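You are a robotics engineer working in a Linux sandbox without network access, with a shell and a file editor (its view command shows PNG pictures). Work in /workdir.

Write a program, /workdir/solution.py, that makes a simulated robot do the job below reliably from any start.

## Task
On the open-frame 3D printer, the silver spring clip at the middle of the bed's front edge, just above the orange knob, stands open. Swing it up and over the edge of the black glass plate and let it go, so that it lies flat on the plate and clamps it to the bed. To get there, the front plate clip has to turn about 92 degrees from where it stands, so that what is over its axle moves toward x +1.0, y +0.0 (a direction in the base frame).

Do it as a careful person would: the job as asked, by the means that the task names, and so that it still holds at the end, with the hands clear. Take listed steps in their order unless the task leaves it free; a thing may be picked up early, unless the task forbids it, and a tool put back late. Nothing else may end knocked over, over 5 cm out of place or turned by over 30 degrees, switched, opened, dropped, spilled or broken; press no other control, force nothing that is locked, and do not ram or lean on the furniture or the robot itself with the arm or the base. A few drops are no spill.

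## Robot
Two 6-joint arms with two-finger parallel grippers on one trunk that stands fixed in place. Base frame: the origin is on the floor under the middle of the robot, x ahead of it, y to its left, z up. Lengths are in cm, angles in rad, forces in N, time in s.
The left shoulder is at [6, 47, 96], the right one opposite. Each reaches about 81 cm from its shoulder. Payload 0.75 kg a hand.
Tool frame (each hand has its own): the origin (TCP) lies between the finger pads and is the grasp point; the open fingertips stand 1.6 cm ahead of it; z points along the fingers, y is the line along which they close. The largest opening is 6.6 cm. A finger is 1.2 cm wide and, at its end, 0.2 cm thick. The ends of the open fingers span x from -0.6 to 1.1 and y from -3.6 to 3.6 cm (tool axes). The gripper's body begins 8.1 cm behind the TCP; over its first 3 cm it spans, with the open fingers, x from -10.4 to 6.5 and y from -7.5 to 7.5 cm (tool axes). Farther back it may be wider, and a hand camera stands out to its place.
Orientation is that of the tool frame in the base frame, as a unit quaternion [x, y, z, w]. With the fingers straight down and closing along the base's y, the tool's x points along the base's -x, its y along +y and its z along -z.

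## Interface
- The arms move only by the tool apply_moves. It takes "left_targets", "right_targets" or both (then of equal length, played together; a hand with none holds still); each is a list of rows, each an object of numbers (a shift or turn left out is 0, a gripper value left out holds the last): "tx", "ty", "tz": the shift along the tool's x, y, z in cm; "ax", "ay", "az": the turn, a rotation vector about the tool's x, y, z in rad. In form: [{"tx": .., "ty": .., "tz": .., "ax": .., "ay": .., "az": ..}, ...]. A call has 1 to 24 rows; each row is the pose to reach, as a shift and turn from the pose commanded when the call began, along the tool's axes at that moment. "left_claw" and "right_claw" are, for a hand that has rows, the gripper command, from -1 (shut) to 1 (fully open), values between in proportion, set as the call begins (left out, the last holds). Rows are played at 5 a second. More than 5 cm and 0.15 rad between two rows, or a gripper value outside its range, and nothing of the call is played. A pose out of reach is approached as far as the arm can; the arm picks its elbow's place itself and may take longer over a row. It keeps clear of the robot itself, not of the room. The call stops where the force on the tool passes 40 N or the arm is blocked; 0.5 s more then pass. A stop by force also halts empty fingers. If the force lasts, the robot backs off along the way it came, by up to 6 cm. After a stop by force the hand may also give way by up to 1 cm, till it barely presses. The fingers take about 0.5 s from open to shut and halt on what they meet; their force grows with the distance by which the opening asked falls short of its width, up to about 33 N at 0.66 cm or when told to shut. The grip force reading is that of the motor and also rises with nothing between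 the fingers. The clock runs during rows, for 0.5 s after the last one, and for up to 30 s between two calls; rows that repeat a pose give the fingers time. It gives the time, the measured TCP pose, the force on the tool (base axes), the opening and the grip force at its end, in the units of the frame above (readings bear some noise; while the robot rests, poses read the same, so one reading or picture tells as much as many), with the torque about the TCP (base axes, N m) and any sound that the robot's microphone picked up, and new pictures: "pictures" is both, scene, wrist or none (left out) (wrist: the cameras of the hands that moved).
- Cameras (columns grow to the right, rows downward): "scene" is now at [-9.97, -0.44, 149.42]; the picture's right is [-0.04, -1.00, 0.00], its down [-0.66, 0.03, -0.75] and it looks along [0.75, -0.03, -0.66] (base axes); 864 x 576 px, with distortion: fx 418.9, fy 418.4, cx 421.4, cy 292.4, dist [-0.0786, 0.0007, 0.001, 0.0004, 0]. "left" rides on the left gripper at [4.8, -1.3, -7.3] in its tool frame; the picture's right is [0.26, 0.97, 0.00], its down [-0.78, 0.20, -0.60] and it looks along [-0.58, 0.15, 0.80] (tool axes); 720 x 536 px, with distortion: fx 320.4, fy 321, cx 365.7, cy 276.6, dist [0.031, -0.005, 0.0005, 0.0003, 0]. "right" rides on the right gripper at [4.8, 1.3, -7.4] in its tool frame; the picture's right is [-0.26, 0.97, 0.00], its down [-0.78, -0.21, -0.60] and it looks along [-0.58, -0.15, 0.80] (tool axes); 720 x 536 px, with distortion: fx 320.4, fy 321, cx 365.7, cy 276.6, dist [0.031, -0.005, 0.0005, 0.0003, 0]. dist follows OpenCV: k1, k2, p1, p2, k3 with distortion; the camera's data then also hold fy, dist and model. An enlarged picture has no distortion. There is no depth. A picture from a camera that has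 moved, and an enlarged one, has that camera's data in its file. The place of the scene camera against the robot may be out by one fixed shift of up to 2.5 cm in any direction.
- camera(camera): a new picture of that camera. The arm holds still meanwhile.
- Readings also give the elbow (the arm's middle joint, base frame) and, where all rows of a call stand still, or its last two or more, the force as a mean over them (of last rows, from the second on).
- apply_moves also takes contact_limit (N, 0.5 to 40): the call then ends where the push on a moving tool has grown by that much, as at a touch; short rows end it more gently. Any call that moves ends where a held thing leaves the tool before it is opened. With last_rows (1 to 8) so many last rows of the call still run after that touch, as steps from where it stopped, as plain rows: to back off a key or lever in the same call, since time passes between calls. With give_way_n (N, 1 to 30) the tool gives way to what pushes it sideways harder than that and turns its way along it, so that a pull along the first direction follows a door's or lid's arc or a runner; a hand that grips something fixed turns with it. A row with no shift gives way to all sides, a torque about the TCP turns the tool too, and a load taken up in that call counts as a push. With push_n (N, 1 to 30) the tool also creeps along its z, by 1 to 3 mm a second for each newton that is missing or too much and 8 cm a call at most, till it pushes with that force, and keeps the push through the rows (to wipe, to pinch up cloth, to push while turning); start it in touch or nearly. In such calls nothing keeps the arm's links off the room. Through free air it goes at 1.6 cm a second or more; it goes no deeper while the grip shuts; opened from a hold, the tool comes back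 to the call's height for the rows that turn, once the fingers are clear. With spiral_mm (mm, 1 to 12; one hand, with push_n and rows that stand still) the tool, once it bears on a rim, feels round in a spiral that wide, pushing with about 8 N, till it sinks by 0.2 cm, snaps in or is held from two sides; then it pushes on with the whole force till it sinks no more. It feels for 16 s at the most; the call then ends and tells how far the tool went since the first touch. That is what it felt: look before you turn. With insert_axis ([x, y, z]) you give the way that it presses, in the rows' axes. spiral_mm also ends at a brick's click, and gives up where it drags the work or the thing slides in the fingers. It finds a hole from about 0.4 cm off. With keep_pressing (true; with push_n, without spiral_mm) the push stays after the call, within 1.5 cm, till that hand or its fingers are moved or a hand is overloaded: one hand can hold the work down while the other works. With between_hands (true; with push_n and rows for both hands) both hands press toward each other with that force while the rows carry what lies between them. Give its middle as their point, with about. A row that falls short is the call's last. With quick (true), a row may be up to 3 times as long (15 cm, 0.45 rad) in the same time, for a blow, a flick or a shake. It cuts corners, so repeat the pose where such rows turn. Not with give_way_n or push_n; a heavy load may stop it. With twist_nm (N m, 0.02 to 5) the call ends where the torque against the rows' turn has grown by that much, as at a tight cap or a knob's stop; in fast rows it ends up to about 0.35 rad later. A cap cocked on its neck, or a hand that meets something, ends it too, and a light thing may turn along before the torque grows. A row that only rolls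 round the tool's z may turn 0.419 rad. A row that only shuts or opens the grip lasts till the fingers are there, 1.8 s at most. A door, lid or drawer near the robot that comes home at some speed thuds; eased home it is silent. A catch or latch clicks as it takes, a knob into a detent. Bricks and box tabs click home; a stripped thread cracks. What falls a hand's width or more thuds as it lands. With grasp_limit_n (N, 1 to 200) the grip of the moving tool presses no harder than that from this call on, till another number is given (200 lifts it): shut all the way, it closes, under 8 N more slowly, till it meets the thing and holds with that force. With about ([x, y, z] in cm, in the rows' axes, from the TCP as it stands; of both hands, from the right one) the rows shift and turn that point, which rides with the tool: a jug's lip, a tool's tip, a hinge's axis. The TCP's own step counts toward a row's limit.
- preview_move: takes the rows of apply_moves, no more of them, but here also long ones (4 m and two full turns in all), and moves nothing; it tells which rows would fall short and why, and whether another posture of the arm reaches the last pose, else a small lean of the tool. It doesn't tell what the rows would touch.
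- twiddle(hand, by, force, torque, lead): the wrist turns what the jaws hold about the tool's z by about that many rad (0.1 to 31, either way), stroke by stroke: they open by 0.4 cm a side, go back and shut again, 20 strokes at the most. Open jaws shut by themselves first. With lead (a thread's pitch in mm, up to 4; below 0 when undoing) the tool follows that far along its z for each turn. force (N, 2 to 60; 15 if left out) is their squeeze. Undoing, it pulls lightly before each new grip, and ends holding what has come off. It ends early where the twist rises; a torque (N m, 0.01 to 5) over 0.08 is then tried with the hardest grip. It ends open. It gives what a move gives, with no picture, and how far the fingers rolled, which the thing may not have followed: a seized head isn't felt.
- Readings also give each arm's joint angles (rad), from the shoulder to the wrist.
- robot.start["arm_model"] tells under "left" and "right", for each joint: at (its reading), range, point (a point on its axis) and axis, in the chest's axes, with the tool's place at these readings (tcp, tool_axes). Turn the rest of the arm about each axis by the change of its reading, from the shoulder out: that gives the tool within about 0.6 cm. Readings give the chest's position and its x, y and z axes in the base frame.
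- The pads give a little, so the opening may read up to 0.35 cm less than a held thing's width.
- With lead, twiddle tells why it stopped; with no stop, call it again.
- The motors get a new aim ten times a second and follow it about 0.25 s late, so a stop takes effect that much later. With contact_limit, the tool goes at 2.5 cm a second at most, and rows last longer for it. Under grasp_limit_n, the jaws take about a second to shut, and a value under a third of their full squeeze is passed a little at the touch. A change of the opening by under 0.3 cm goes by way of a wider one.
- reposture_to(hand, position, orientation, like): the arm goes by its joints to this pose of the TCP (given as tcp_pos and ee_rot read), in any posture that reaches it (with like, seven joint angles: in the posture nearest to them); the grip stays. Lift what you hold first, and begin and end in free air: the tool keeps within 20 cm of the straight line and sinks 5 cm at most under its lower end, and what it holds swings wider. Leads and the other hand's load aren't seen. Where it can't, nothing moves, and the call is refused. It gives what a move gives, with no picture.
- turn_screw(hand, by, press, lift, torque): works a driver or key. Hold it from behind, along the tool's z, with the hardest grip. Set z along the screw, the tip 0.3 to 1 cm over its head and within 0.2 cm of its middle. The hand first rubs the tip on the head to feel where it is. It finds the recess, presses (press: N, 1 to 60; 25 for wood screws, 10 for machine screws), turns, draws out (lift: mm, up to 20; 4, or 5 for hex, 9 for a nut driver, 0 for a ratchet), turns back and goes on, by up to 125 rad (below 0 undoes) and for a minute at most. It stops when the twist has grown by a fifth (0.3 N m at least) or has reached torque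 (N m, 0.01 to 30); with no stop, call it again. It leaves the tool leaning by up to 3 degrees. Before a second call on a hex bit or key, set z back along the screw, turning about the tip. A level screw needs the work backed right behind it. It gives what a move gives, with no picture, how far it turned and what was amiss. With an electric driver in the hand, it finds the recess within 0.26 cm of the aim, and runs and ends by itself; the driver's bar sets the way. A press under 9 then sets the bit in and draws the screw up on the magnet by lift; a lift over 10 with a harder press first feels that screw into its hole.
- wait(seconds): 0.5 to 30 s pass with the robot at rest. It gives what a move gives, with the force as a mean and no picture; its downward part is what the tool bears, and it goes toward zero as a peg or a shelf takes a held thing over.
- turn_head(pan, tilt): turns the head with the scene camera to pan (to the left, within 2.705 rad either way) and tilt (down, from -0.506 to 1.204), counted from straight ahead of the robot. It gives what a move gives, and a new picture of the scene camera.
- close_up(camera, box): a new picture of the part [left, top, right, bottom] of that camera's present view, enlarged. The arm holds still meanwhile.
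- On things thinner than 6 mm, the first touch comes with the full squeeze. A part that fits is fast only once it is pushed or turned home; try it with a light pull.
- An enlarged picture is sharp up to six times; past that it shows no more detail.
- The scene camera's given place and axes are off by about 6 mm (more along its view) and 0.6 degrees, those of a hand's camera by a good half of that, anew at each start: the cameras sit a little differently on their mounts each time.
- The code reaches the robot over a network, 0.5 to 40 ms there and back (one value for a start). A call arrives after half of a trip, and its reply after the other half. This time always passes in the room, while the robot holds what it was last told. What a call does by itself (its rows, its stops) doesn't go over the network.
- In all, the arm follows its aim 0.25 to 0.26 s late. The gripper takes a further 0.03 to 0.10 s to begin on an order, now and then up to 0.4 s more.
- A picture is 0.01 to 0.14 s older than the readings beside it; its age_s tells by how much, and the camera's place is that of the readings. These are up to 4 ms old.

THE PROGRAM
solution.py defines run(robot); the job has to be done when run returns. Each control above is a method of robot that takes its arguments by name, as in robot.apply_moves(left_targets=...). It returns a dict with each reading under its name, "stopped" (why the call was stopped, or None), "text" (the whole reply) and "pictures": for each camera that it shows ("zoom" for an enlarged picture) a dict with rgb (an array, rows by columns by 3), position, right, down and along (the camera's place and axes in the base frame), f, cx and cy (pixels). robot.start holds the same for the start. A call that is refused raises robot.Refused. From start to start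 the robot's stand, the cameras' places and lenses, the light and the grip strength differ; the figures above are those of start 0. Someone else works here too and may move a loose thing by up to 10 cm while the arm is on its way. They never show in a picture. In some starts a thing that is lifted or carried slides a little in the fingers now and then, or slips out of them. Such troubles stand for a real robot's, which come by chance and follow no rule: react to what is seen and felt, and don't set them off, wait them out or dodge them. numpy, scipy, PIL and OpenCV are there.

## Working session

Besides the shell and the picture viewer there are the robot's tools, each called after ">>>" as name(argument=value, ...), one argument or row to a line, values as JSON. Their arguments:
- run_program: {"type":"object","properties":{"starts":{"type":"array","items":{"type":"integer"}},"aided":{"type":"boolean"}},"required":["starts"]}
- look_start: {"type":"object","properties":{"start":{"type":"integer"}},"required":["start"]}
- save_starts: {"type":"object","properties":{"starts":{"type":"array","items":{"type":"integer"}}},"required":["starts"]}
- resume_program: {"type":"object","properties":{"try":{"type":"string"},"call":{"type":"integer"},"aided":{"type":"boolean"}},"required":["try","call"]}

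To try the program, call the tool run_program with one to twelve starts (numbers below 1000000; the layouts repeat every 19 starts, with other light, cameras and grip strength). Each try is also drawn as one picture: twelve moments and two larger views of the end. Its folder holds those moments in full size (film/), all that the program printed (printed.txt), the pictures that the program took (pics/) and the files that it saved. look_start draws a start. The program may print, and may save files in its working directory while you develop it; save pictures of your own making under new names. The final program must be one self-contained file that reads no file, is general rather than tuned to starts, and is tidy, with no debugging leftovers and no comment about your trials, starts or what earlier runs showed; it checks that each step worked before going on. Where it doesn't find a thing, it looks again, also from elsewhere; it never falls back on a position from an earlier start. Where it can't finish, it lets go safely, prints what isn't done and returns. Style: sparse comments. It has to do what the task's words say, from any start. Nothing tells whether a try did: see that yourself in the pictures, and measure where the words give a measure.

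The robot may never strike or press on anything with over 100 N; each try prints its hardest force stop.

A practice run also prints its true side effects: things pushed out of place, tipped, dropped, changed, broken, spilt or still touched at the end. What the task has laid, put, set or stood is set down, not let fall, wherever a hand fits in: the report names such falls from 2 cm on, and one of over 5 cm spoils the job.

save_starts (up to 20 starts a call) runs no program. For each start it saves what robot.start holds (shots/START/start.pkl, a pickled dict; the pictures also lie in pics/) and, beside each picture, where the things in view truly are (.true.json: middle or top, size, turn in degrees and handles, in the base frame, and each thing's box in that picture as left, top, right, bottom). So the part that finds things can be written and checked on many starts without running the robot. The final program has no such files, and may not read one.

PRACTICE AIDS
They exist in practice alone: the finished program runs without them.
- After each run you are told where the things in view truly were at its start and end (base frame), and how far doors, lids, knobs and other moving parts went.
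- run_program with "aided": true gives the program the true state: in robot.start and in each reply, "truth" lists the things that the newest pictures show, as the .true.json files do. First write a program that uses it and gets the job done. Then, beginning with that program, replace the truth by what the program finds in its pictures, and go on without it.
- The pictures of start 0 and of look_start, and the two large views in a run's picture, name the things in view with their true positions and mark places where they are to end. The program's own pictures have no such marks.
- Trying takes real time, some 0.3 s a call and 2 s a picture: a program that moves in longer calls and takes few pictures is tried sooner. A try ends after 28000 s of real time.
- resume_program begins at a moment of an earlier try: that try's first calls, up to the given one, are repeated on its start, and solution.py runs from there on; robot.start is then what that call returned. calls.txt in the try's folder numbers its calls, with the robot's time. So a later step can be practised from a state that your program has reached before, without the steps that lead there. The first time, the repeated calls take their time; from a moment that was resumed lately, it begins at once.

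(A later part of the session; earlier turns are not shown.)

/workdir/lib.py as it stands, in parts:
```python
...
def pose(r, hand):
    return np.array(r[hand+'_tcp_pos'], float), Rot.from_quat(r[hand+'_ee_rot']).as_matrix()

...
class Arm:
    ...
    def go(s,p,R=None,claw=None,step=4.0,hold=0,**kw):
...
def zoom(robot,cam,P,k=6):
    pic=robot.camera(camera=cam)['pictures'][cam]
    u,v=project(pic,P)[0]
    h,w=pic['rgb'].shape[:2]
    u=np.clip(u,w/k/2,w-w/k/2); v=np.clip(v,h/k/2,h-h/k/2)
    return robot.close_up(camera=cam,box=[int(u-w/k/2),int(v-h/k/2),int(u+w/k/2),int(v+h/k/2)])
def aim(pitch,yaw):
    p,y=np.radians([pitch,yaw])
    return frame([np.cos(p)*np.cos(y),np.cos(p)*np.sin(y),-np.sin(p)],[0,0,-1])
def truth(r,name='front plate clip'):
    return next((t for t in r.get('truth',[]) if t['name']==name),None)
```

View /workdir/m.png

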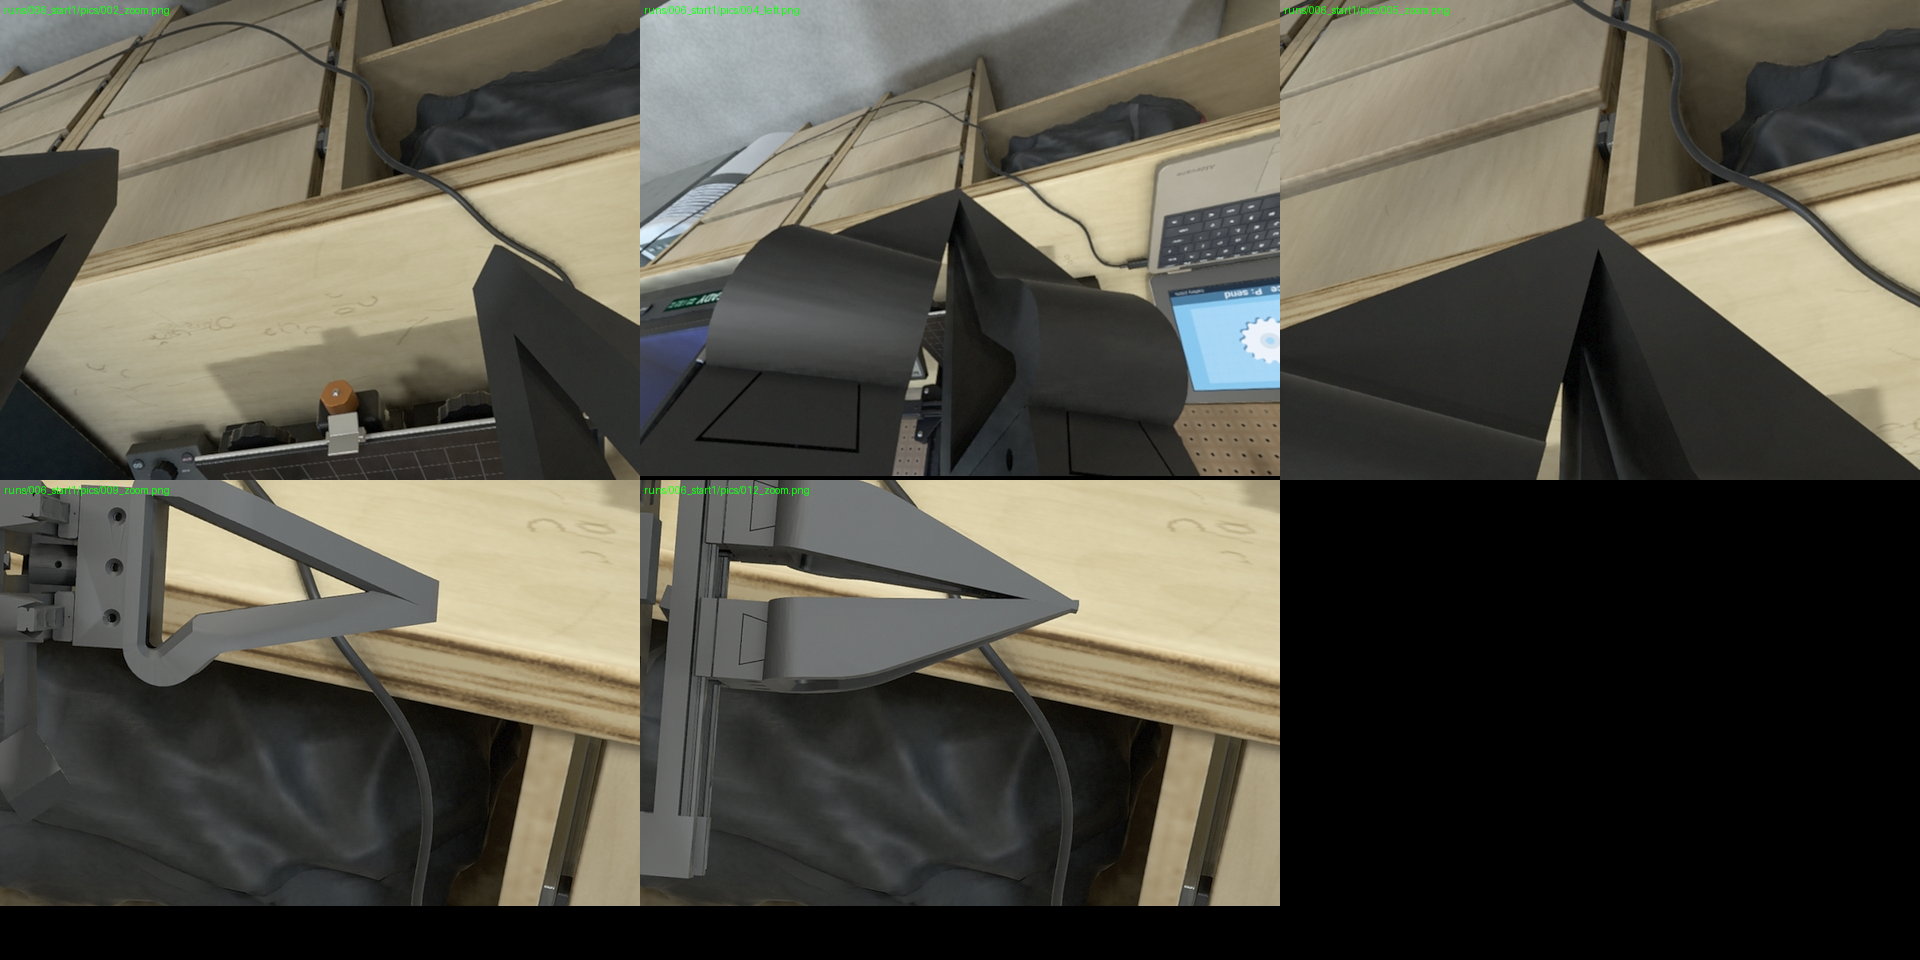

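```bash
cd /workdir; cat > body.py <<'E'
import pickle
def run(robot):
    P=np.array(truth(robot.start)['pivot'])
    data=[]
    def keep(tag,r,key='zoom'):
        c=truth(r); b=truth(r,'printer bed')
        data.append(dict(tag=tag,pic=r['pictures'][key],P=P,th=c and c['now'],bed=b and b['now'],r={k:v for k,v in a.r.items() if k not in('pictures','truth','text')}))
        print(tag,c and c['now'],b and b['now'])
    a=Arm(robot,'left')
    def head(tag):
        keep(tag,zoom(robot,'scene',P+[2,0,0],4))
    def look(tag): keep(tag,robot.close_up(camera='left',box=[200,30,560,298]))
    head('head')
    R=aim(45,-30)
    tip=lambda q,R=R:P+np.array(q)-R@[0.57,0,1.6]
    Rc=aim(75,-15)
    a.go(tip([-24,8,12],Rc),Rc,hold=1)
    keep('open',robot.close_up(camera='left',box=[190,110,550,378]))
    a.go(a.p,claw=-1,hold=4)
    keep('shut',robot.close_up(camera='left',box=[190,110,550,378]))
    a.go(tip([-9,2,7]),R,hold=1); look('L1')
    a.go(tip([-5,0,2.5]),R,hold=1); look('L2')
    for q in ([-3,0,1.2],[-1.8,0,0.7],[-0.9,0,0.65],[-0.4,0,0.6],[0,0,0.55],[0.3,0,0.5],[0.6,0,0.5],[1.0,0,0.5]):
        a.go(a.p+(tip(q)-pose(a.r,'left')[0]),R,hold=1)
        look('push')
    a.go(a.p+[-0.5,0,3],hold=1); look('up')
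    a.go(tip([-6,1,8]),hold=1); look('after')
    a.go(tip([-18,12,13]),hold=1); head('head2')
    pickle.dump(data,open('data.pkl','wb'))
E
cat lib.py body.py > solution.py
```

```text
(no output)
```

>>> run_program(
  starts=[1,2,4,8,9,13,16,17],
  aided=true,
)

```text
start 1: the program ran to its end; ended at 18 s after 33 calls; force stops 0; side effects: none; picture: runs/007_start1/film.png
truly, at the start (base frame, cm): front plate clip middle [56.8, 4.1, 101.9], turned to 92.0 degrees (shut -4.0, open 100.0); enclosed printer door middle [49.1, -49.0, 114.7], turned to 0.0 degrees (shut 0.0, open 115.0); enclosed printer print key middle [49.1, -53.0, 98.7], slid to -0.0 (shut 0.0, open 0.2); enclosed printer lamp key middle [49.1, -57.8, 98.7], slid to -0.0 (shut 0.0, open 0.2); front chamber bed knob middle [57.5, -51.0, 115.6], turned to -0.0 degrees (shut 0.0, open 720.0); enclosed printer stop key middle [49.1, -62.6, 98.7], slid to -0.0 (shut 0.0, open 0.2); enclosed printer gantry middle [63.0, -54.1, 127.5], slid to -0.0 (shut -4.5, open 3.5); bed belt knob middle [57.3, 3.5, 98.6], turned to 0.0 degrees (shut 0.0, open 720.0); enclosed printer bed middle [65.5, -51.1, 118.4], slid to 0.0 (shut -3.0, open 13.5); front inner levelling wheel middle [61.1, 12.4, 99.2], turned to 0.0 degrees (shut 0.0, open 720.0); rear inner chamber bed knob middle [68.5, -43.0, 115.6], turned to -0.0 degrees (shut 0.0, open 720.0); enclosed printer middle [70.3, -48.3, 111.8], turned -90.0 degrees; laptop enter key middle [60.3, 31.1, 93.5], slid to -0.0 (shut 0.0, open 0.2); clear hood middle [62.5, -45.6, 138.7], turned -90.0 degrees; front outer levelling wheel middle [61.1, -4.0, 99.2], turned to 0.0 degrees (shut 0.0, open 720.0); cable sleeve middle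 [65.9, -40.4, 137.8]
truly, at the end (base frame, cm): front plate clip middle [57.1, 4.1, 102.5], turned to -1.5 degrees (shut -4.0, open 100.0); enclosed printer door middle [49.1, -49.0, 114.7], turned to 0.0 degrees (shut 0.0, open 115.0); enclosed printer print key middle [49.1, -53.0, 98.7], slid to -0.0 (shut 0.0, open 0.2); enclosed printer lamp key middle [49.1, -57.8, 98.7], slid to -0.0 (shut 0.0, open 0.2); front chamber bed knob middle [57.5, -51.0, 115.6], turned to -0.0 degrees (shut 0.0, open 720.0); front inner levelling wheel middle [61.2, 12.4, 99.2], turned to 0.0 degrees (shut 0.0, open 720.0); bed belt knob middle [57.3, 3.5, 98.6], turned to 0.0 degrees (shut 0.0, open 720.0); enclosed printer stop key middle [49.1, -62.6, 98.7], slid to -0.0 (shut 0.0, open 0.2); laptop enter key middle [60.3, 31.1, 93.5], slid to -0.0 (shut 0.0, open 0.2); front outer levelling wheel middle [61.2, -4.0, 99.2], turned to 0.0 degrees (shut 0.0, open 720.0); glass build plate middle [69.3, 4.2, 102.0], turned -90.0 degrees; enclosed printer gantry middle [63.0, -54.1, 127.5], slid to -0.0 (shut -4.5, open 3.5); enclosed printer bed middle [65.5, -51.1, 118.4], slid to 0.0 (shut -3.0, open 13.5); printer bed middle [69.5, 4.1, 101.5], slid to 9.95 (shut -10.0, open 11.0); printer lead plug middle [64.9, 27.0, 92.8], turned 2.0 degrees; laptop power key middle [65.5, 30.9, 93.5], slid to -0.0 (shut 0.0, open 0.2)
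truly, parts that move: front plate clip turns from -4 (shut) to 100 (open) degrees: 92 at the start, -1.5 to 92 on the way, -1.5 at the end; enclosed printer door turns from 0 (shut) to 115 (open) degrees: 0 at the start, 0 to 0 on the way, 0 at the end; enclosed printer print key slides from 0 (shut) to 2 (open) mm: -0 at the start, -0 to -0 on the way, -0 at the end; enclosed printer lamp key slides from 0 (shut) to 2 (open) mm: -0 at the start, -0 to -0 on the way, -0 at the end; front chamber bed knob turns from 0 (shut) to 720 (open) degrees: -0 at the start, -0 to -0 on the way, -0 at the end; enclosed printer stop key slides from 0 (shut) to 2 (open) mm: -0 at the start, -0 to -0 on the way, -0 at the end; enclosed printer gantry slides from -45 (shut) to 35 (open) mm: -0 at the start, -0 to -0 on the way, -0 at the end; bed belt knob turns from 0 (shut) to 720 (open) degrees: 0 at the start, 0 to 0 on the way, 0 at the end
head 92.0 None
go [ 33.43  12.06 115.79] -> [ 33.29  12.39 116.01] rot err [0.1 0.3 0.1] F [-7.9, 13.0, -11.0] w 6.6 None
open 92.0 10.0
go [ 33.43  12.06 115.79] -> [ 33.3   12.28 116.02] rot err [0.1 0.  0.2] F [-6.3, 10.2, -8.4] w 0.04 None
shut 92.0 10.0
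go [ 47.67   6.46 110.63] -> [ 47.34   6.53 111.26] rot err [-0.4 -0.1  0.1] F [2.0, -3.9, 7.0] w 0.04 None
L1 92.0 10.0
go [ 51.67   4.46 106.13] -> [ 51.35   4.68 106.11] rot err [0.2 0.7 0.2] F [-14.6, 14.1, -5.0] w 0.04 None
L2 92.0 10.0
go [ 53.99   4.25 104.86] -> [ 53.7    4.39 104.88] rot err [0.2 0.6 0. ] F [-15.9, 15.7, -4.9] w 0.04 None
push 92.0 10.0
go [ 55.16   4.32 104.31] -> [ 54.81   4.38 104.3 ] rot err [0.2 0.6 0. ] F [-17.4, 15.7, -6.3] w 0.04 None
push 92.0 10.0
go [ 56.12   4.41 104.3 ] -> [ 55.91   4.36 104.47] rot err [-0.1  0.4 -0.1] F [-18.9, 16.9, -6.4] w 0.04 None
push 80.5 10.0
go [ 56.48   4.51 104.06] -> [ 56.21   4.41 104.33] rot err [-0.1  0.4 -0.1] F [-17.3, 14.8, -5.3] w 0.04 None
push 60.4 10.0
go [ 56.94   4.56 103.92] -> [ 56.55   4.42 104.26] rot err [-0.2  0.4 -0.2] F [-20.2, 16.5, -7.0] w 0.04 None
push 36.5 9.99
go [ 57.35   4.61 103.79] -> [ 57.16   4.58 104.24] rot err [-0.3  0.1 -0.1] F [-19.5, 16.7, -5.7] w 0.04 None
push -1.5 9.96
go [ 57.46   4.49 103.69] -> [ 57.3    4.5  104.22] rot err [-0.3  0.  -0.1] F [-18.5, 16.4, -5.9] w 0.04 None
push -1.5 9.96
go [ 57.83   4.46 103.6 ] -> [ 57.64   4.44 104.17] rot err [-0.4  0.  -0. ] F [-19.7, 16.1, -5.1] w 0.04 None
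push -1.5 9.95
go [ 57.33   4.46 106.6 ] -> [ 57.53   4.63 106.5 ] rot err [0.  0.5 0.2] F [-20.9, 18.7, -10.3] w 0.04 None
up -1.5 9.95
go [ 50.67   5.46 111.63] -> [ 51.05   5.2  109.9 ] rot err [1.  1.2 0. ] F [17.6, -17.9, 7.1] w 0.04 None
after -1.5 9.95
go [ 38.67  16.46 116.63] -> [ 39.13  16.26 116.13] rot err [0.4 0.6 0.1] F [10.7, -9.2, 6.1] w 0.04 None
head2 -1.5 9.95

start 2: the program ran to its end; ended at 18 s after 33 calls; force stops 0; side effects: none; picture: runs/007_start2/film.png
truly, at the start (base frame, cm): front plate clip middle [46.8, 4.1, 101.9], turned to 92.0 degrees (shut -4.0, open 100.0); front outer levelling wheel middle [51.1, -4.0, 99.2], turned to 0.0 degrees (shut 0.0, open 720.0); bed belt knob middle [47.3, 3.5, 98.6], turned to 0.0 degrees (shut 0.0, open 720.0); front inner levelling wheel middle [51.1, 12.4, 99.2], turned to 0.0 degrees (shut 0.0, open 720.0); printer stop key middle [56.7, -14.8, 95.4], slid to -0.0 (shut 0.0, open 0.2); printer mode dial middle [57.5, -17.5, 96.4], turned to 0.0 degrees (shut -80.0, open 80.0); printer go key middle [56.7, -20.2, 95.4], slid to -0.0 (shut 0.0, open 0.2); glass build plate middle [59.3, 4.2, 102.0], turned -90.0 degrees; printer bed middle [59.4, 4.1, 101.5], slid to 10.0 (shut -10.0, open 11.0); laptop enter key middle [50.3, 31.1, 93.5], slid to -0.0 (shut 0.0, open 0.2); enclosed printer door middle [39.1, -49.1, 114.7], turned to 0.0 degrees (shut 0.0, open 115.0); printer lead plug middle [54.9, 26.9, 92.8], turned 2.0 degrees; print head middle [65.5, 2.2, 106.9], slid to 0.0 (shut -11.5, open 8.5); laptop power key middle [55.5, 30.9, 93.5], slid to -0.0 (shut 0.0, open 0.2); laptop p key middle [52.1, 36.1, 93.5], slid to -0.0 (shut 0.0, open 0.2);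 printer tool drawer middle [62.4, -0.9, 94.1], slid to 0.0 (shut 0.0, open 9.5)
truly, at the end (base frame, cm): front plate clip middle [48.0, 4.1, 102.3], turned to 46.5 degrees (shut -4.0, open 100.0); bed belt knob middle [47.3, 3.5, 98.6], turned to 0.0 degrees (shut 0.0, open 720.0); front inner levelling wheel middle [52.3, 12.4, 99.2], turned to 0.0 degrees (shut 0.0, open 720.0); front outer levelling wheel middle [52.3, -4.0, 99.2], turned to 0.0 degrees (shut 0.0, open 720.0); laptop enter key middle [50.3, 31.1, 93.5], slid to -0.0 (shut 0.0, open 0.2); printer stop key middle [56.7, -14.8, 95.4], slid to -0.0 (shut 0.0, open 0.2); printer mode dial middle [57.5, -17.5, 96.4], turned to -0.0 degrees (shut -80.0, open 80.0); glass build plate middle [60.5, 4.2, 102.0], turned -90.0 degrees; printer lead plug middle [54.9, 26.9, 92.8], turned 2.0 degrees; printer go key middle [56.7, -20.2, 95.4], slid to -0.0 (shut 0.0, open 0.2); printer bed middle [60.6, 4.1, 101.5], slid to 8.79 (shut -10.0, open 11.0); laptop power key middle [55.5, 30.9, 93.5], slid to -0.0 (shut 0.0, open 0.2); laptop p key middle [52.1, 36.1, 93.5], slid to -0.0 (shut 0.0, open 0.2); enclosed printer door middle [39.1, -49.1, 114.7], turned to 0.0 degrees (shut 0.0, open 115.0); print head middle [65.5, 2.2, 106.9], slid to 0.0 (shut -11.5, open 8.5); laptop middle [47.2, 43.1, 92.8], turned -88.0 degrees
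truly, parts that move: front plate clip turns from -4 (shut) to 100 (open) degrees: 92 at the start, 46.5 to 92 on the way, 46.5 at the end; front outer levelling wheel turns from 0 (shut) to 720 (open) degrees: 0 at the start, 0 to 0 on the way, 0 at the end; bed belt knob turns from 0 (shut) to 720 (open) degrees: 0 at the start, 0 to 0 on the way, 0 at the end; front inner levelling wheel turns from 0 (shut) to 720 (open) degrees: 0 at the start, 0 to 0 on the way, 0 at the end; printer stop key slides from 0 (shut) to 2 (open) mm: -0 at the start, -0 to -0 on the way, -0 at the end; printer mode dial turns from -80 (shut) to 80 (open) degrees: 0 at the start, 0 to 0 on the way, -0 at the end; printer go key slides from 0 (shut) to 2 (open) mm: -0 at the start, -0 to -0 on the way, -0 at the end; printer bed slides from -100 (shut) to 110 (open) mm: 100 at the start, 87.9 to 100 on the way, 87.9 at the end
head 92.0 10.0
go [ 23.43  12.06 115.79] -> [ 23.5   11.77 115.1 ] rot err [0.7 0.2 0.1] F [6.6, -16.0, 11.9] w 6.6 None
open 92.0 10.0
go [ 23.43  12.06 115.79] -> [ 23.44  11.75 115.11] rot err [0.7 0.2 0. ] F [2.7, -8.5, 2.8] w 0.01 None
shut 92.0 10.0
go [ 37.67   6.46 110.63] -> [ 37.49   6.57 111.34] rot err [-0.8  0.1  0.1] F [0.3, -2.5, 6.6] w 0.01 None
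L1 92.0 10.0
go [ 41.67   4.46 106.13] -> [ 41.45   4.75 106.31] rot err [0.1 0.4 0. ] F [-10.5, 13.0, -4.0] w 0.01 None
L2 92.0 10.0
go [ 43.89   4.18 104.66] -> [ 43.71   4.43 104.78] rot err [0.2 0.5 0. ] F [-11.3, 13.5, -3.7] w 0.01 None
push 92.0 10.0
go [ 45.05   4.21 104.21] -> [ 44.79   4.43 104.3 ] rot err [0.1 0.6 0.1] F [-11.9, 13.2, -2.9] w 0.01 None
push 92.0 10.0
go [ 46.03   4.25 104.2 ] -> [ 45.79   4.45 104.4 ] rot err [ 0.   0.5 -0. ] F [-12.3, 13.6, -3.9] w 0.01 None
push 83.1 10.0
go [ 46.51   4.26 104.03] -> [ 46.22   4.43 104.25] rot err [-0.1  0.5 -0.1] F [-11.1, 10.5, -1.7] w 0.01 None
push 57.8 10.0
go [ 46.96   4.29 103.97] -> [ 46.49   4.38 104.23] rot err [-0.1  0.5 -0.2] F [-11.5, 11.8, -1.9] w 0.01 None
push 47.1 9.95
go [ 47.43   4.38 103.87] -> [ 46.88   4.34 104.27] rot err [-0.3  0.5 -0.3] F [-15.7, 14.4, -1.1] w 0.01 None
push 47.1 9.61
go [ 47.82   4.5  103.74] -> [ 47.07   4.36 104.26] rot err [-0.4  0.5 -0.5] F [-16.1, 12.4, -0.6] w 0.01 None
push 47.0 9.41
go [ 48.42   4.61 103.61] -> [ 47.64   4.36 104.26] rot err [-0.5  0.4 -0.5] F [-16.0, 12.5, 0.1] w 0.01 None
push 47.1 8.87
go [ 47.92   4.61 106.61] -> [ 47.95   4.68 105.99] rot err [0.4 0.9 0.1] F [-7.5, 10.8, -7.7] w 0.01 None
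up 46.5 8.79
go [ 40.67   5.46 111.63] -> [ 41.2    5.11 110.65] rot err [ 0.8  0.9 -0.1] F [12.6, -15.8, 4.3] w 0.01 None
after 46.5 8.79
go [ 28.67  16.46 116.63] -> [ 28.89  16.26 116.49] rot err [ 0.2  0.2 -0. ] F [7.0, -10.8, 6.1] w 0.01 None
head2 46.5 8.79

start 4: the program ran to its end; ended at 18 s after 33 calls; force stops 0; side effects: none; picture: runs/007_start4/film.png
truly, at the start (base frame, cm): front plate clip middle [51.8, 9.1, 101.9], turned to 92.0 degrees (shut -4.0, open 100.0); enclosed printer door middle [44.1, -44.0, 114.7], turned to 0.0 degrees (shut 0.0, open 115.0); enclosed printer print key middle [44.1, -48.0, 98.7], slid to -0.0 (shut 0.0, open 0.2); front chamber bed knob middle [52.5, -46.0, 115.6], turned to -0.0 degrees (shut 0.0, open 720.0); enclosed printer lamp key middle [44.1, -52.8, 98.7], slid to -0.0 (shut 0.0, open 0.2); enclosed printer stop key middle [44.1, -57.6, 98.7], slid to -0.0 (shut 0.0, open 0.2); enclosed printer gantry middle [58.0, -49.1, 127.5], slid to -0.0 (shut -4.5, open 3.5); enclosed print head middle [57.9, -44.5, 128.1], slid to 0.0 (shut -8.0, open 5.0); enclosed printer bed middle [60.5, -46.1, 118.4], slid to 0.0 (shut -3.0, open 13.5); bed belt knob middle [52.3, 8.5, 98.6], turned to 0.0 degrees (shut 0.0, open 720.0); enclosed printer middle [65.3, -43.3, 111.8], turned -90.0 degrees; front inner levelling wheel middle [56.1, 17.4, 99.2], turned to 0.0 degrees (shut 0.0, open 720.0); front outer levelling wheel middle [56.1, 1.0, 99.2], turned to 0.0 degrees (shut 0.0, open 720.0); clear hood middle [57.5, -40.6, 138.7], turned -90.0 degrees; cable sleeve middle [60.9, -35.4, 137.8]; glass build plate middle [64.3, 9.2, 102.0], turned -90.0 degrees
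truly, at the end (base frame, cm): front plate clip middle [53.3, 9.1, 102.3], turned to 46.7 degrees (shut -4.0, open 100.0); enclosed printer door middle [44.1, -44.0, 114.7], turned to 0.0 degrees (shut 0.0, open 115.0); enclosed printer print key middle [44.1, -48.0, 98.7], slid to -0.0 (shut 0.0, open 0.2); front chamber bed knob middle [52.5, -46.0, 115.6], turned to -0.0 degrees (shut 0.0, open 720.0); enclosed printer lamp key middle [44.1, -52.8, 98.7], slid to -0.0 (shut 0.0, open 0.2); enclosed printer stop key middle [44.1, -57.6, 98.7], slid to -0.0 (shut 0.0, open 0.2); bed belt knob middle [52.3, 8.5, 98.6], turned to -0.0 degrees (shut 0.0, open 720.0); front inner levelling wheel middle [57.6, 17.4, 99.2], turned to 0.0 degrees (shut 0.0, open 720.0); enclosed printer gantry middle [58.0, -49.1, 127.5], slid to -0.0 (shut -4.5, open 3.5); enclosed print head middle [57.9, -44.5, 128.1], slid to 0.0 (shut -8.0, open 5.0); enclosed printer bed middle [60.5, -46.1, 118.4], slid to 0.0 (shut -3.0, open 13.5); laptop enter key middle [55.3, 36.1, 93.5], slid to -0.0 (shut 0.0, open 0.2); enclosed printer middle [65.3, -43.3, 111.8], turned -90.0 degrees; front outer levelling wheel middle [57.6, 1.0, 99.2], turned to 0.0 degrees (shut 0.0, open 720.0); printer lead plug middle [59.9, 32.0, 92.8], turned 2.0 degrees; glass build plate middle [65.8, 9.2, 102.0], turned -90.0 degrees
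truly, parts that move: front plate clip turns from -4 (shut) to 100 (open) degrees: 92 at the start, 45.7 to 92 on the way, 46.7 at the end; enclosed printer door turns from 0 (shut) to 115 (open) degrees: 0 at the start, 0 to 0 on the way, 0 at the end; enclosed printer print key slides from 0 (shut) to 2 (open) mm: -0 at the start, -0 to -0 on the way, -0 at the end; front chamber bed knob turns from 0 (shut) to 720 (open) degrees: -0 at the start, -0 to -0 on the way, -0 at the end; enclosed printer lamp key slides from 0 (shut) to 2 (open) mm: -0 at the start, -0 to -0 on the way, -0 at the end; enclosed printer stop key slides from 0 (shut) to 2 (open) mm: -0 at the start, -0 to -0 on the way, -0 at the end; enclosed printer gantry slides from -45 (shut) to 35 (open) mm: -0 at the start, -0 to -0 on the way, -0 at the end; enclosed print head slides from -80 (shut) to 50 (open) mm: 0 at the start, 0 to 0 on the way, 0 at the end
head 92.0 None
go [ 28.43  17.06 115.79] -> [ 28.49  16.67 115.11] rot err [0.7 0.7 0.1] F [7.3, -15.5, 12.4] w 6.58 None
open 92.0 10.0
go [ 28.43  17.06 115.79] -> [ 28.54  16.79 115.08] rot err [0.6 0.4 0.2] F [8.0, -15.5, 11.0] w 0.0 None
shut 92.0 10.0
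go [ 42.67  11.46 110.63] -> [ 42.5   11.65 111.13] rot err [-0.7 -0.2  0.4] F [0.7, -2.1, 7.3] w 0.0 None
L1 92.0 10.0
go [ 46.67   9.46 106.13] -> [ 46.46   9.95 105.91] rot err [-0.   0.2  0.2] F [-13.0, 12.3, -4.3] w 0.0 None
L2 92.0 10.0
go [ 48.88   8.98 105.06] -> [ 48.62   9.45 105.  ] rot err [0.1 0.2 0.3] F [-13.4, 11.4, -3.4] w 0.0 None
push 92.0 10.0
go [ 50.13   8.99 104.39] -> [ 49.93   9.36 104.3 ] rot err [0.1 0.2 0.3] F [-13.6, 12.5, -4.0] w 0.0 None
push 92.0 10.0
go [ 50.97   9.1  104.38] -> [ 50.62   9.25 104.49] rot err [-0.3  0.   0. ] F [-14.4, 12.7, -3.9] w 0.0 None
push 66.4 9.99
go [ 51.62   9.31 104.12] -> [ 51.07   9.3  104.51] rot err [-0.4  0.  -0. ] F [-17.6, 14.1, -5.1] w 0.0 None
push 45.7 9.97
go [ 52.22   9.47 103.8 ] -> [ 51.61   9.31 104.5 ] rot err [-0.5 -0.  -0. ] F [-17.3, 10.4, 0.0] w 0.0 None
push 45.7 9.46
go [ 52.57   9.63 103.43] -> [ 51.92   9.33 104.51] rot err [-1.  -0.3 -0.3] F [-12.4, 4.7, 4.1] w 0.0 None
push 46.2 9.13
go [ 52.92   9.76 103.06] -> [ 52.3    9.35 104.5 ] rot err [-1.4 -0.7 -0.8] F [-14.3, 6.2, 4.8] w 0.0 None
push 46.7 8.76
go [ 53.29   9.88 102.69] -> [ 52.53   9.36 104.47] rot err [-1.7 -1.  -0.7] F [-13.3, 4.3, 6.3] w 0.0 None
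push 47.0 8.5
go [ 52.79   9.88 105.69] -> [ 52.62  10.09 105.06] rot err [0.  0.7 0.1] F [-10.8, 9.8, -7.6] w 0.0 None
up 46.7 8.49
go [ 45.67  10.46 111.63] -> [ 46.05  10.36 110.47] rot err [ 0.4  0.9 -0.1] F [15.1, -13.9, 5.2] w 0.0 None
after 46.7 8.49
go [ 33.67  21.46 116.63] -> [ 33.88  21.29 116.32] rot err [-0.   0.3 -0. ] F [10.9, -8.8, 6.6] w 0.0 None
head2 46.7 None

start 8: the program ran to its end; ended at 18 s after 33 calls; force stops 0; side effects: none; picture: runs/007_start8/film.png
truly, at the start (base frame, cm): front plate clip middle [46.8, 4.1, 101.9], turned to 92.0 degrees (shut -4.0, open 100.0); enclosed printer door middle [39.1, -49.0, 114.7], turned to 0.0 degrees (shut 0.0, open 115.0); enclosed printer stop key middle [39.1, -62.6, 98.7], slid to -0.0 (shut 0.0, open 0.2); enclosed printer lamp key middle [39.1, -57.8, 98.7], slid to -0.0 (shut 0.0, open 0.2); bed belt knob middle [47.3, 3.5, 98.6], turned to 0.0 degrees (shut 0.0, open 720.0); front inner levelling wheel middle [51.1, 12.4, 99.2], turned to 0.0 degrees (shut 0.0, open 720.0); square lead plug middle [47.0, -73.0, 97.5], turned 0.0 degrees; enclosed printer gantry middle [53.0, -54.1, 127.5], slid to -0.0 (shut -4.5, open 3.5); front outer levelling wheel middle [51.1, -4.0, 99.2], turned to 0.0 degrees (shut 0.0, open 720.0); enclosed printer bed middle [55.5, -51.1, 118.4], slid to 0.0 (shut -3.0, open 13.5); enclosed print head middle [52.9, -49.5, 128.1], slid to 0.0 (shut -8.0, open 5.0); laptop enter key middle [50.3, 31.1, 93.5], slid to -0.0 (shut 0.0, open 0.2); glass build plate middle [59.3, 4.2, 102.0], turned -90.0 degrees; printer bed middle [59.4, 4.1, 101.5], slid to 10.0 (shut -10.0, open 11.0); printer lead plug middle [54.9, 27.0, 92.8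], turned 2.0 degrees; enclosed printer middle [60.3, -48.3, 111.8], turned -90.0 degrees
truly, at the end (base frame, cm): front plate clip middle [47.2, 4.1, 102.5], turned to -1.5 degrees (shut -4.0, open 100.0); enclosed printer door middle [39.1, -49.0, 114.7], turned to 0.0 degrees (shut 0.0, open 115.0); enclosed printer stop key middle [39.1, -62.6, 98.7], slid to -0.0 (shut 0.0, open 0.2); enclosed printer lamp key middle [39.1, -57.8, 98.7], slid to -0.0 (shut 0.0, open 0.2); front inner levelling wheel middle [51.2, 12.4, 99.2], turned to -0.0 degrees (shut 0.0, open 720.0); bed belt knob middle [47.3, 3.5, 98.6], turned to 0.0 degrees (shut 0.0, open 720.0); square lead plug middle [47.0, -73.0, 97.5], turned 0.0 degrees; laptop enter key middle [50.3, 31.1, 93.5], slid to -0.0 (shut 0.0, open 0.2); front outer levelling wheel middle [51.2, -4.0, 99.2], turned to -0.0 degrees (shut 0.0, open 720.0); enclosed printer gantry middle [53.0, -54.1, 127.5], slid to -0.0 (shut -4.5, open 3.5); glass build plate middle [59.4, 4.2, 102.0], turned -90.0 degrees; printer bed middle [59.5, 4.1, 101.5], slid to 9.9 (shut -10.0, open 11.0); printer lead plug middle [54.9, 27.0, 92.8], turned 2.0 degrees; enclosed printer bed middle [55.5, -51.1, 118.4], slid to 0.0 (shut -3.0, open 13.5); enclosed print head middle [52.9, -49.5, 128.1], slid to 0.0 (shut -8.0, open 5.0); laptop power key middle [55.5, 30.9, 93.5], slid to -0.0 (shut 0.0, open 0.2)
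truly, parts that move: front plate clip turns from -4 (shut) to 100 (open) degrees: 92 at the start, -1.6 to 92 on the way, -1.5 at the end; enclosed printer door turns from 0 (shut) to 115 (open) degrees: 0 at the start, 0 to 0 on the way, 0 at the end; enclosed printer stop key slides from 0 (shut) to 2 (open) mm: -0 at the start, -0 to -0 on the way, -0 at the end; enclosed printer lamp key slides from 0 (shut) to 2 (open) mm: -0 at the start, -0 to -0 on the way, -0 at the end; bed belt knob turns from 0 (shut) to 720 (open) degrees: 0 at the start, 0 to 0 on the way, 0 at the end; front inner levelling wheel turns from 0 (shut) to 720 (open) degrees: 0 at the start, 0 to 0 on the way, -0 at the end; enclosed printer gantry slides from -45 (shut) to 35 (open) mm: -0 at the start, -0 to -0 on the way, -0 at the end; front outer levelling wheel turns from 0 (shut) to 720 (open) degrees: 0 at the start, 0 to 0 on the way, -0 at the end
head 92.0 10.0
go [ 23.43  12.06 115.79] -> [ 23.55  11.79 115.26] rot err [0.8 0.6 0.5] F [7.1, -18.8, 12.7] w 6.59 None
open 92.0 10.0
go [ 23.43  12.06 115.79] -> [ 23.53  11.83 115.26] rot err [1.2 0.2 0.1] F [4.0, -12.1, 5.5] w 0.02 None
shut 92.0 10.0
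go [ 37.67   6.46 110.63] -> [ 37.42   6.53 111.35] rot err [-0.9  0.2  0.1] F [0.1, -2.5, 7.9] w 0.02 None
L1 92.0 10.0
go [ 41.67   4.46 106.13] -> [ 41.44   4.73 106.14] rot err [0.1 0.5 0.1] F [-10.7, 14.0, -4.5] w 0.02 None
L2 92.0 10.0
go [ 43.9    4.2  104.83] -> [ 43.61   4.39 104.76] rot err [0.2 0.6 0.2] F [-11.7, 14.6, -3.6] w 0.02 None
push 92.0 10.0
go [ 45.16   4.27 104.4 ] -> [ 44.79   4.45 104.5 ] rot err [0.2 0.6 0. ] F [-12.7, 14.1, -3.3] w 0.02 None
push 92.0 10.0
go [ 46.14   4.29 104.19] -> [ 45.74   4.47 104.47] rot err [0.1 0.6 0.1] F [-13.9, 14.8, -3.9] w 0.02 None
push 72.9 9.99
go [ 46.67   4.28 103.95] -> [ 46.32   4.36 104.33] rot err [-0.   0.5  0.1] F [-14.6, 15.7, -2.3] w 0.02 None
push 46.0 9.98
go [ 47.02   4.38 103.81] -> [ 46.63   4.41 104.43] rot err [-0.4  0.2 -0.1] F [-10.0, 10.3, -1.2] w 0.02 None
push -1.5 9.96
go [ 47.35   4.44 103.51] -> [ 47.07   4.58 104.42] rot err [-0.8  0.   0.1] F [-10.3, 12.4, 0.9] w 0.02 None
push -1.5 9.9
go [ 47.55   4.32 103.23] -> [ 47.34   4.5  104.41] rot err [-1.  -0.3  0. ] F [-10.1, 11.4, 2.3] w 0.02 None
push -1.6 9.9
go [ 47.88   4.29 102.95] -> [ 47.61   4.41 104.4 ] rot err [-1.1 -0.5  0.1] F [-9.9, 11.3, 3.6] w 0.02 None
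push -1.6 9.9
go [ 47.38   4.29 105.95] -> [ 47.38   4.59 105.32] rot err [0.3 0.8 0.3] F [-10.4, 11.7, -7.4] w 0.02 None
up -1.5 9.9
go [ 40.67   5.46 111.63] -> [ 40.86   5.12 110.12] rot err [0.9 1.1 0. ] F [12.5, -17.2, 5.3] w 0.02 None
after -1.5 9.9
go [ 28.67  16.46 116.63] -> [ 28.75  16.17 116.34] rot err [ 0.4  0.2 -0.1] F [7.6, -12.2, 7.8] w 0.02 None
head2 -1.5 9.9

start 9: the program ran to its end; ended at 18 s after 33 calls; force stops 0; side effects: none; picture: runs/007_start9/film.png
truly, at the start (base frame, cm): front plate clip middle [51.8, 4.1, 101.9], turned to 92.0 degrees (shut -4.0, open 100.0); bed belt knob middle [52.3, 3.5, 98.6], turned to 0.0 degrees (shut 0.0, open 720.0); front outer levelling wheel middle [56.1, -4.0, 99.2], turned to 0.0 degrees (shut 0.0, open 720.0); front inner levelling wheel middle [56.1, 12.4, 99.2], turned to 0.0 degrees (shut 0.0, open 720.0); printer stop key middle [61.7, -14.8, 95.4], slid to -0.0 (shut 0.0, open 0.2); printer mode dial middle [62.5, -17.5, 96.4], turned to 0.0 degrees (shut -80.0, open 80.0); glass build plate middle [64.3, 4.2, 102.0], turned -90.0 degrees; printer go key middle [61.7, -20.2, 95.4], slid to -0.0 (shut 0.0, open 0.2); printer bed middle [64.4, 4.1, 101.5], slid to 10.0 (shut -10.0, open 11.0); laptop enter key middle [55.3, 31.1, 93.5], slid to -0.0 (shut 0.0, open 0.2); enclosed printer door middle [44.1, -49.1, 114.7], turned to 0.0 degrees (shut 0.0, open 115.0); printer lead plug middle [59.9, 26.9, 92.8], turned 2.0 degrees
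truly, at the end (base frame, cm): front plate clip middle [52.1, 4.1, 102.5], turned to -1.5 degrees (shut -4.0, open 100.0); front inner levelling wheel middle [56.1, 12.4, 99.2], turned to 0.0 degrees (shut 0.0, open 720.0); bed belt knob middle [52.3, 3.5, 98.6], turned to 0.0 degrees (shut 0.0, open 720.0); front outer levelling wheel middle [56.1, -4.0, 99.2], turned to 0.0 degrees (shut 0.0, open 720.0); laptop enter key middle [55.3, 31.1, 93.5], slid to -0.0 (shut 0.0, open 0.2); glass build plate middle [64.3, 4.2, 102.0], turned -90.0 degrees; printer bed middle [64.4, 4.1, 101.5], slid to 10.0 (shut -10.0, open 11.0); printer lead plug middle [59.9, 26.9, 92.8], turned 2.0 degrees; laptop power key middle [60.5, 30.9, 93.5], slid to -0.0 (shut 0.0, open 0.2); laptop p key middle [57.1, 36.1, 93.5], slid to -0.0 (shut 0.0, open 0.2); printer stop key middle [61.7, -14.8, 95.4], slid to -0.0 (shut 0.0, open 0.2); print head middle [70.5, 2.2, 106.9], slid to 0.0 (shut -11.5, open 8.5); laptop middle [52.2, 43.1, 92.8], turned -88.0 degrees; printer mode dial middle [62.5, -17.5, 96.4], turned to -0.0 degrees (shut -80.0, open 80.0); printer go key middle [61.7, -20.2, 95.4], slid to -0.0 (shut 0.0, open 0.2); filament tube middle [74.6, 5.2, 116.1]
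truly, parts that move: front plate clip turns from -4 (shut) to 100 (open) degrees: 92 at the start, -1.5 to 92 on the way, -1.5 at the end; bed belt knob turns from 0 (shut) to 720 (open) degrees: 0 at the start, 0 to 0 on the way, 0 at the end; front outer levelling wheel turns from 0 (shut) to 720 (open) degrees: 0 at the start, 0 to 0 on the way, 0 at the end; front inner levelling wheel turns from 0 (shut) to 720 (open) degrees: 0 at the start, 0 to 0 on the way, 0 at the end; printer stop key slides from 0 (shut) to 2 (open) mm: -0 at the start, -0 to -0 on the way, -0 at the end; printer mode dial turns from -80 (shut) to 80 (open) degrees: 0 at the start, 0 to 0 on the way, -0 at the end; printer go key slides from 0 (shut) to 2 (open) mm: -0 at the start, -0 to -0 on the way, -0 at the end; printer bed slides from -100 (shut) to 110 (open) mm: 100 at the start, 100 to 100 on the way, 100 at the end
head 92.0 10.0
go [ 28.43  12.06 115.79] -> [ 28.5   11.69 115.  ] rot err [1.1 0.6 0.1] F [8.4, -16.3, 10.6] w 6.61 None
open 92.0 10.0
go [ 28.43  12.06 115.79] -> [ 28.51  11.71 114.98] rot err [1.1 0.4 0.1] F [5.5, -9.1, 3.1] w 0.02 None
shut 92.0 10.0
go [ 42.67   6.46 110.63] -> [ 42.42   6.59 111.44] rot err [-0.6  0.3  0. ] F [0.0, -1.4, 5.9] w 0.02 None
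L1 92.0 10.0
go [ 46.67   4.46 106.13] -> [ 46.32   4.79 106.32] rot err [-0.   0.4 -0. ] F [-11.1, 12.2, -3.6] w 0.02 None
L2 92.0 10.0
go [ 49.02   4.14 104.65] -> [ 48.71   4.41 104.65] rot err [-0.1  0.4  0.1] F [-11.7, 13.1, -3.2] w 0.02 None
push 92.0 10.0
go [ 50.18   4.19 104.33] -> [ 49.88   4.38 104.36] rot err [-0.2  0.4  0. ] F [-12.4, 13.2, -3.5] w 0.02 None
push 92.0 10.0
go [ 51.07   4.28 104.26] -> [ 50.77   4.36 104.43] rot err [-0.4  0.2 -0.2] F [-13.9, 15.2, -5.6] w 0.02 None
push 92.0 10.0
go [ 51.57   4.38 104.06] -> [ 51.2    4.47 104.12] rot err [-0.2  0.4  0. ] F [-13.0, 13.1, -4.2] w 0.02 None
push 92.0 10.0
go [ 52.04   4.37 104.13] -> [ 51.79   4.35 104.31] rot err [-0.4  0.2 -0.1] F [-13.9, 14.9, -5.3] w 0.02 None
push 68.7 10.0
go [ 52.21   4.49 103.95] -> [ 51.87   4.41 104.28] rot err [-0.4  0.2 -0.1] F [-10.5, 10.4, -1.9] w 0.02 None
push 63.1 10.0
go [ 52.61   4.54 103.81] -> [ 52.26   4.54 104.15] rot err [-0.4  0.3 -0.1] F [-13.7, 12.0, -3.0] w 0.02 None
push 40.8 10.0
go [ 53.02   4.47 103.79] -> [ 52.79   4.4  104.04] rot err [-0.4  0.2 -0.2] F [-15.6, 14.8, -4.5] w 0.02 None
push -1.5 10.0
go [ 52.52   4.47 106.79] -> [ 52.63   4.6  105.86] rot err [0.4 0.9 0.2] F [-7.4, 8.2, -7.1] w 0.02 None
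up -1.5 10.0
go [ 45.67   5.46 111.63] -> [ 46.13   5.18 110.14] rot err [ 0.8  1.  -0. ] F [13.7, -16.2, 4.3] w 0.02 None
after -1.5 10.0
go [ 33.67  16.46 116.63] -> [ 33.86  16.22 116.12] rot err [ 0.3  0.4 -0. ] F [8.6, -10.9, 5.4] w 0.02 None
head2 -1.5 10.0

start 13: the program ran to its end; ended at 18 s after 33 calls; force stops 0; side effects: none; picture: runs/007_start13/film.png
truly, at the start (base frame, cm): front plate clip middle [56.8, 4.1, 101.9], turned to 92.0 degrees (shut -4.0, open 100.0); enclosed printer door middle [49.1, -49.0, 114.7], turned to 0.0 degrees (shut 0.0, open 115.0); enclosed printer print key middle [49.1, -53.0, 98.7], slid to -0.0 (shut 0.0, open 0.2); enclosed printer lamp key middle [49.1, -57.8, 98.7], slid to -0.0 (shut 0.0, open 0.2); front chamber bed knob middle [57.5, -51.0, 115.6], turned to -0.0 degrees (shut 0.0, open 720.0); enclosed printer stop key middle [49.1, -62.6, 98.7], slid to -0.0 (shut 0.0, open 0.2); enclosed print head middle [62.9, -49.5, 128.1], slid to 0.0 (shut -8.0, open 5.0); enclosed printer gantry middle [63.0, -54.1, 127.5], slid to -0.0 (shut -4.5, open 3.5); enclosed printer bed middle [65.5, -51.1, 118.4], slid to 0.0 (shut -3.0, open 13.5); bed belt knob middle [57.3, 3.5, 98.6], turned to 0.0 degrees (shut 0.0, open 720.0); front inner levelling wheel middle [61.1, 12.4, 99.2], turned to 0.0 degrees (shut 0.0, open 720.0); enclosed printer middle [70.3, -48.3, 111.8], turned -90.0 degrees; laptop enter key middle [60.3, 31.1, 93.5], slid to -0.0 (shut 0.0, open 0.2); clear hood middle [62.5, -45.6, 138.7], turned -90.0 degrees; front outer levelling wheel middle [61.1, -4.0, 99.2], turned to 0.0 degrees (shut 0.0, open 720.0); cable sleeve middle [65.9, -40.4, 137.8]
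truly, at the end (base frame, cm): front plate clip middle [58.3, 4.1, 102.3], turned to 48.2 degrees (shut -4.0, open 100.0); enclosed printer door middle [49.1, -49.0, 114.7], turned to 0.0 degrees (shut 0.0, open 115.0); enclosed printer print key middle [49.1, -53.0, 98.7], slid to -0.0 (shut 0.0, open 0.2); enclosed printer lamp key middle [49.1, -57.8, 98.7], slid to -0.0 (shut 0.0, open 0.2); front chamber bed knob middle [57.5, -51.0, 115.6], turned to -0.0 degrees (shut 0.0, open 720.0); bed belt knob middle [57.3, 3.5, 98.6], turned to 0.0 degrees (shut 0.0, open 720.0); front inner levelling wheel middle [62.6, 12.4, 99.2], turned to 0.0 degrees (shut 0.0, open 720.0); enclosed printer stop key middle [49.1, -62.6, 98.7], slid to -0.0 (shut 0.0, open 0.2); laptop enter key middle [60.3, 31.1, 93.5], slid to -0.0 (shut 0.0, open 0.2); enclosed print head middle [62.9, -49.5, 128.1], slid to 0.0 (shut -8.0, open 5.0); front outer levelling wheel middle [62.6, -4.0, 99.2], turned to 0.0 degrees (shut 0.0, open 720.0); enclosed printer gantry middle [63.0, -54.1, 127.5], slid to -0.0 (shut -4.5, open 3.5); enclosed printer bed middle [65.5, -51.1, 118.4], slid to 0.0 (shut -3.0, open 13.5); printer lead plug middle [64.9, 27.0, 92.8], turned 2.0 degrees; glass build plate middle [70.8, 4.2, 102.0], turned -90.0 degrees; printer bed middle [70.9, 4.1, 101.5], slid to 8.46 (shut -10.0, open 11.0)
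truly, parts that move: front plate clip turns from -4 (shut) to 100 (open) degrees: 92 at the start, 47.5 to 92 on the way, 48.2 at the end; enclosed printer door turns from 0 (shut) to 115 (open) degrees: 0 at the start, 0 to 0 on the way, 0 at the end; enclosed printer print key slides from 0 (shut) to 2 (open) mm: -0 at the start, -0 to -0 on the way, -0 at the end; enclosed printer lamp key slides from 0 (shut) to 2 (open) mm: -0 at the start, -0 to -0 on the way, -0 at the end; front chamber bed knob turns from 0 (shut) to 720 (open) degrees: -0 at the start, -0 to -0 on the way, -0 at the end; enclosed printer stop key slides from 0 (shut) to 2 (open) mm: -0 at the start, -0 to -0 on the way, -0 at the end; enclosed print head slides from -80 (shut) to 50 (open) mm: 0 at the start, 0 to 0 on the way, 0 at the end; enclosed printer gantry slides from -45 (shut) to 35 (open) mm: -0 at the start, -0 to -0 on the way, -0 at the end
head 92.0 None
go [ 33.43  12.06 115.79] -> [ 33.14  12.39 116.03] rot err [0.1 0.2 0.3] F [-11.5, 17.7, -13.9] w 6.59 None
open 92.0 10.0
go [ 33.43  12.06 115.79] -> [ 33.2   12.31 116.02] rot err [0.1 0.  0.1] F [-10.0, 16.4, -14.6] w 0.0 None
shut 92.0 10.0
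go [ 47.67   6.46 110.63] -> [ 47.37   6.52 111.37] rot err [-0.3 -0.1  0. ] F [2.6, -4.0, 8.4] w 0.0 None
L1 92.0 10.0
go [ 51.67   4.46 106.13] -> [ 51.26   4.6  106.14] rot err [0.4 0.6 0.1] F [-16.4, 17.1, -7.1] w 0.0 None
L2 92.0 10.0
go [ 54.08   4.33 104.83] -> [ 53.62   4.49 104.81] rot err [0.4 0.6 0.1] F [-18.7, 16.8, -6.2] w 0.0 None
push 92.0 10.0
go [ 55.33   4.3  104.35] -> [ 55.05   4.27 104.41] rot err [ 0.1  0.3 -0.1] F [-20.3, 20.2, -8.7] w 0.0 None
push 92.0 10.0
go [ 56.05   4.5  104.23] -> [ 55.62   4.39 104.36] rot err [ 0.   0.3 -0.1] F [-19.1, 17.7, -7.0] w 0.0 None
push 73.7 9.99
go [ 56.7    4.57 104.1 ] -> [ 56.17   4.39 104.38] rot err [-0.1  0.5 -0.3] F [-23.7, 20.3, -6.9] w 0.0 None
push 47.5 9.96
go [ 57.2    4.64 103.91] -> [ 56.55   4.34 104.41] rot err [-0.3  0.1 -0.4] F [-24.5, 18.7, -6.5] w 0.0 None
push 47.6 9.63
go [ 57.61   4.77 103.63] -> [ 56.93   4.38 104.4 ] rot err [-0.5  0.  -0.4] F [-23.4, 17.3, -3.0] w 0.0 None
push 47.9 9.25
go [ 57.95   4.85 103.37] -> [ 57.2    4.35 104.4 ] rot err [-0.6 -0.1 -0.5] F [-24.0, 17.4, -2.1] w 0.0 None
push 48.1 8.95
go [ 58.42   4.97 103.1 ] -> [ 57.69   4.37 104.38] rot err [-0.9 -0.3 -0.7] F [-22.9, 15.8, -0.6] w 0.0 None
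push 48.5 8.49
go [ 57.92   4.97 106.1 ] -> [ 57.78   5.06 106.03] rot err [0.1 0.5 0.1] F [-23.9, 20.3, -10.7] w 0.0 None
up 48.2 8.46
go [ 50.67   5.46 111.63] -> [ 51.13   5.13 109.71] rot err [1.2 1.3 0.1] F [20.5, -19.4, 7.3] w 0.0 None
after 48.2 8.46
go [ 38.67  16.46 116.63] -> [ 39.08  16.19 115.99] rot err [0.6 0.7 0. ] F [11.9, -11.0, 6.3] w 0.0 None
head2 48.2 8.46

start 16: the program ran to its end; ended at 18 s after 33 calls; force stops 0; side effects: none; picture: runs/007_start16/film.png
truly, at the start (base frame, cm): front plate clip middle [56.8, 4.1, 101.9], turned to 92.0 degrees (shut -4.0, open 100.0); bed belt knob middle [57.3, 3.5, 98.6], turned to 0.0 degrees (shut 0.0, open 720.0); front outer levelling wheel middle [61.1, -4.0, 99.2], turned to 0.0 degrees (shut 0.0, open 720.0); front inner levelling wheel middle [61.1, 12.4, 99.2], turned to 0.0 degrees (shut 0.0, open 720.0); enclosed printer door middle [49.1, -49.1, 114.7], turned to 0.0 degrees (shut 0.0, open 115.0); printer stop key middle [66.7, -14.8, 95.4], slid to -0.0 (shut 0.0, open 0.2)
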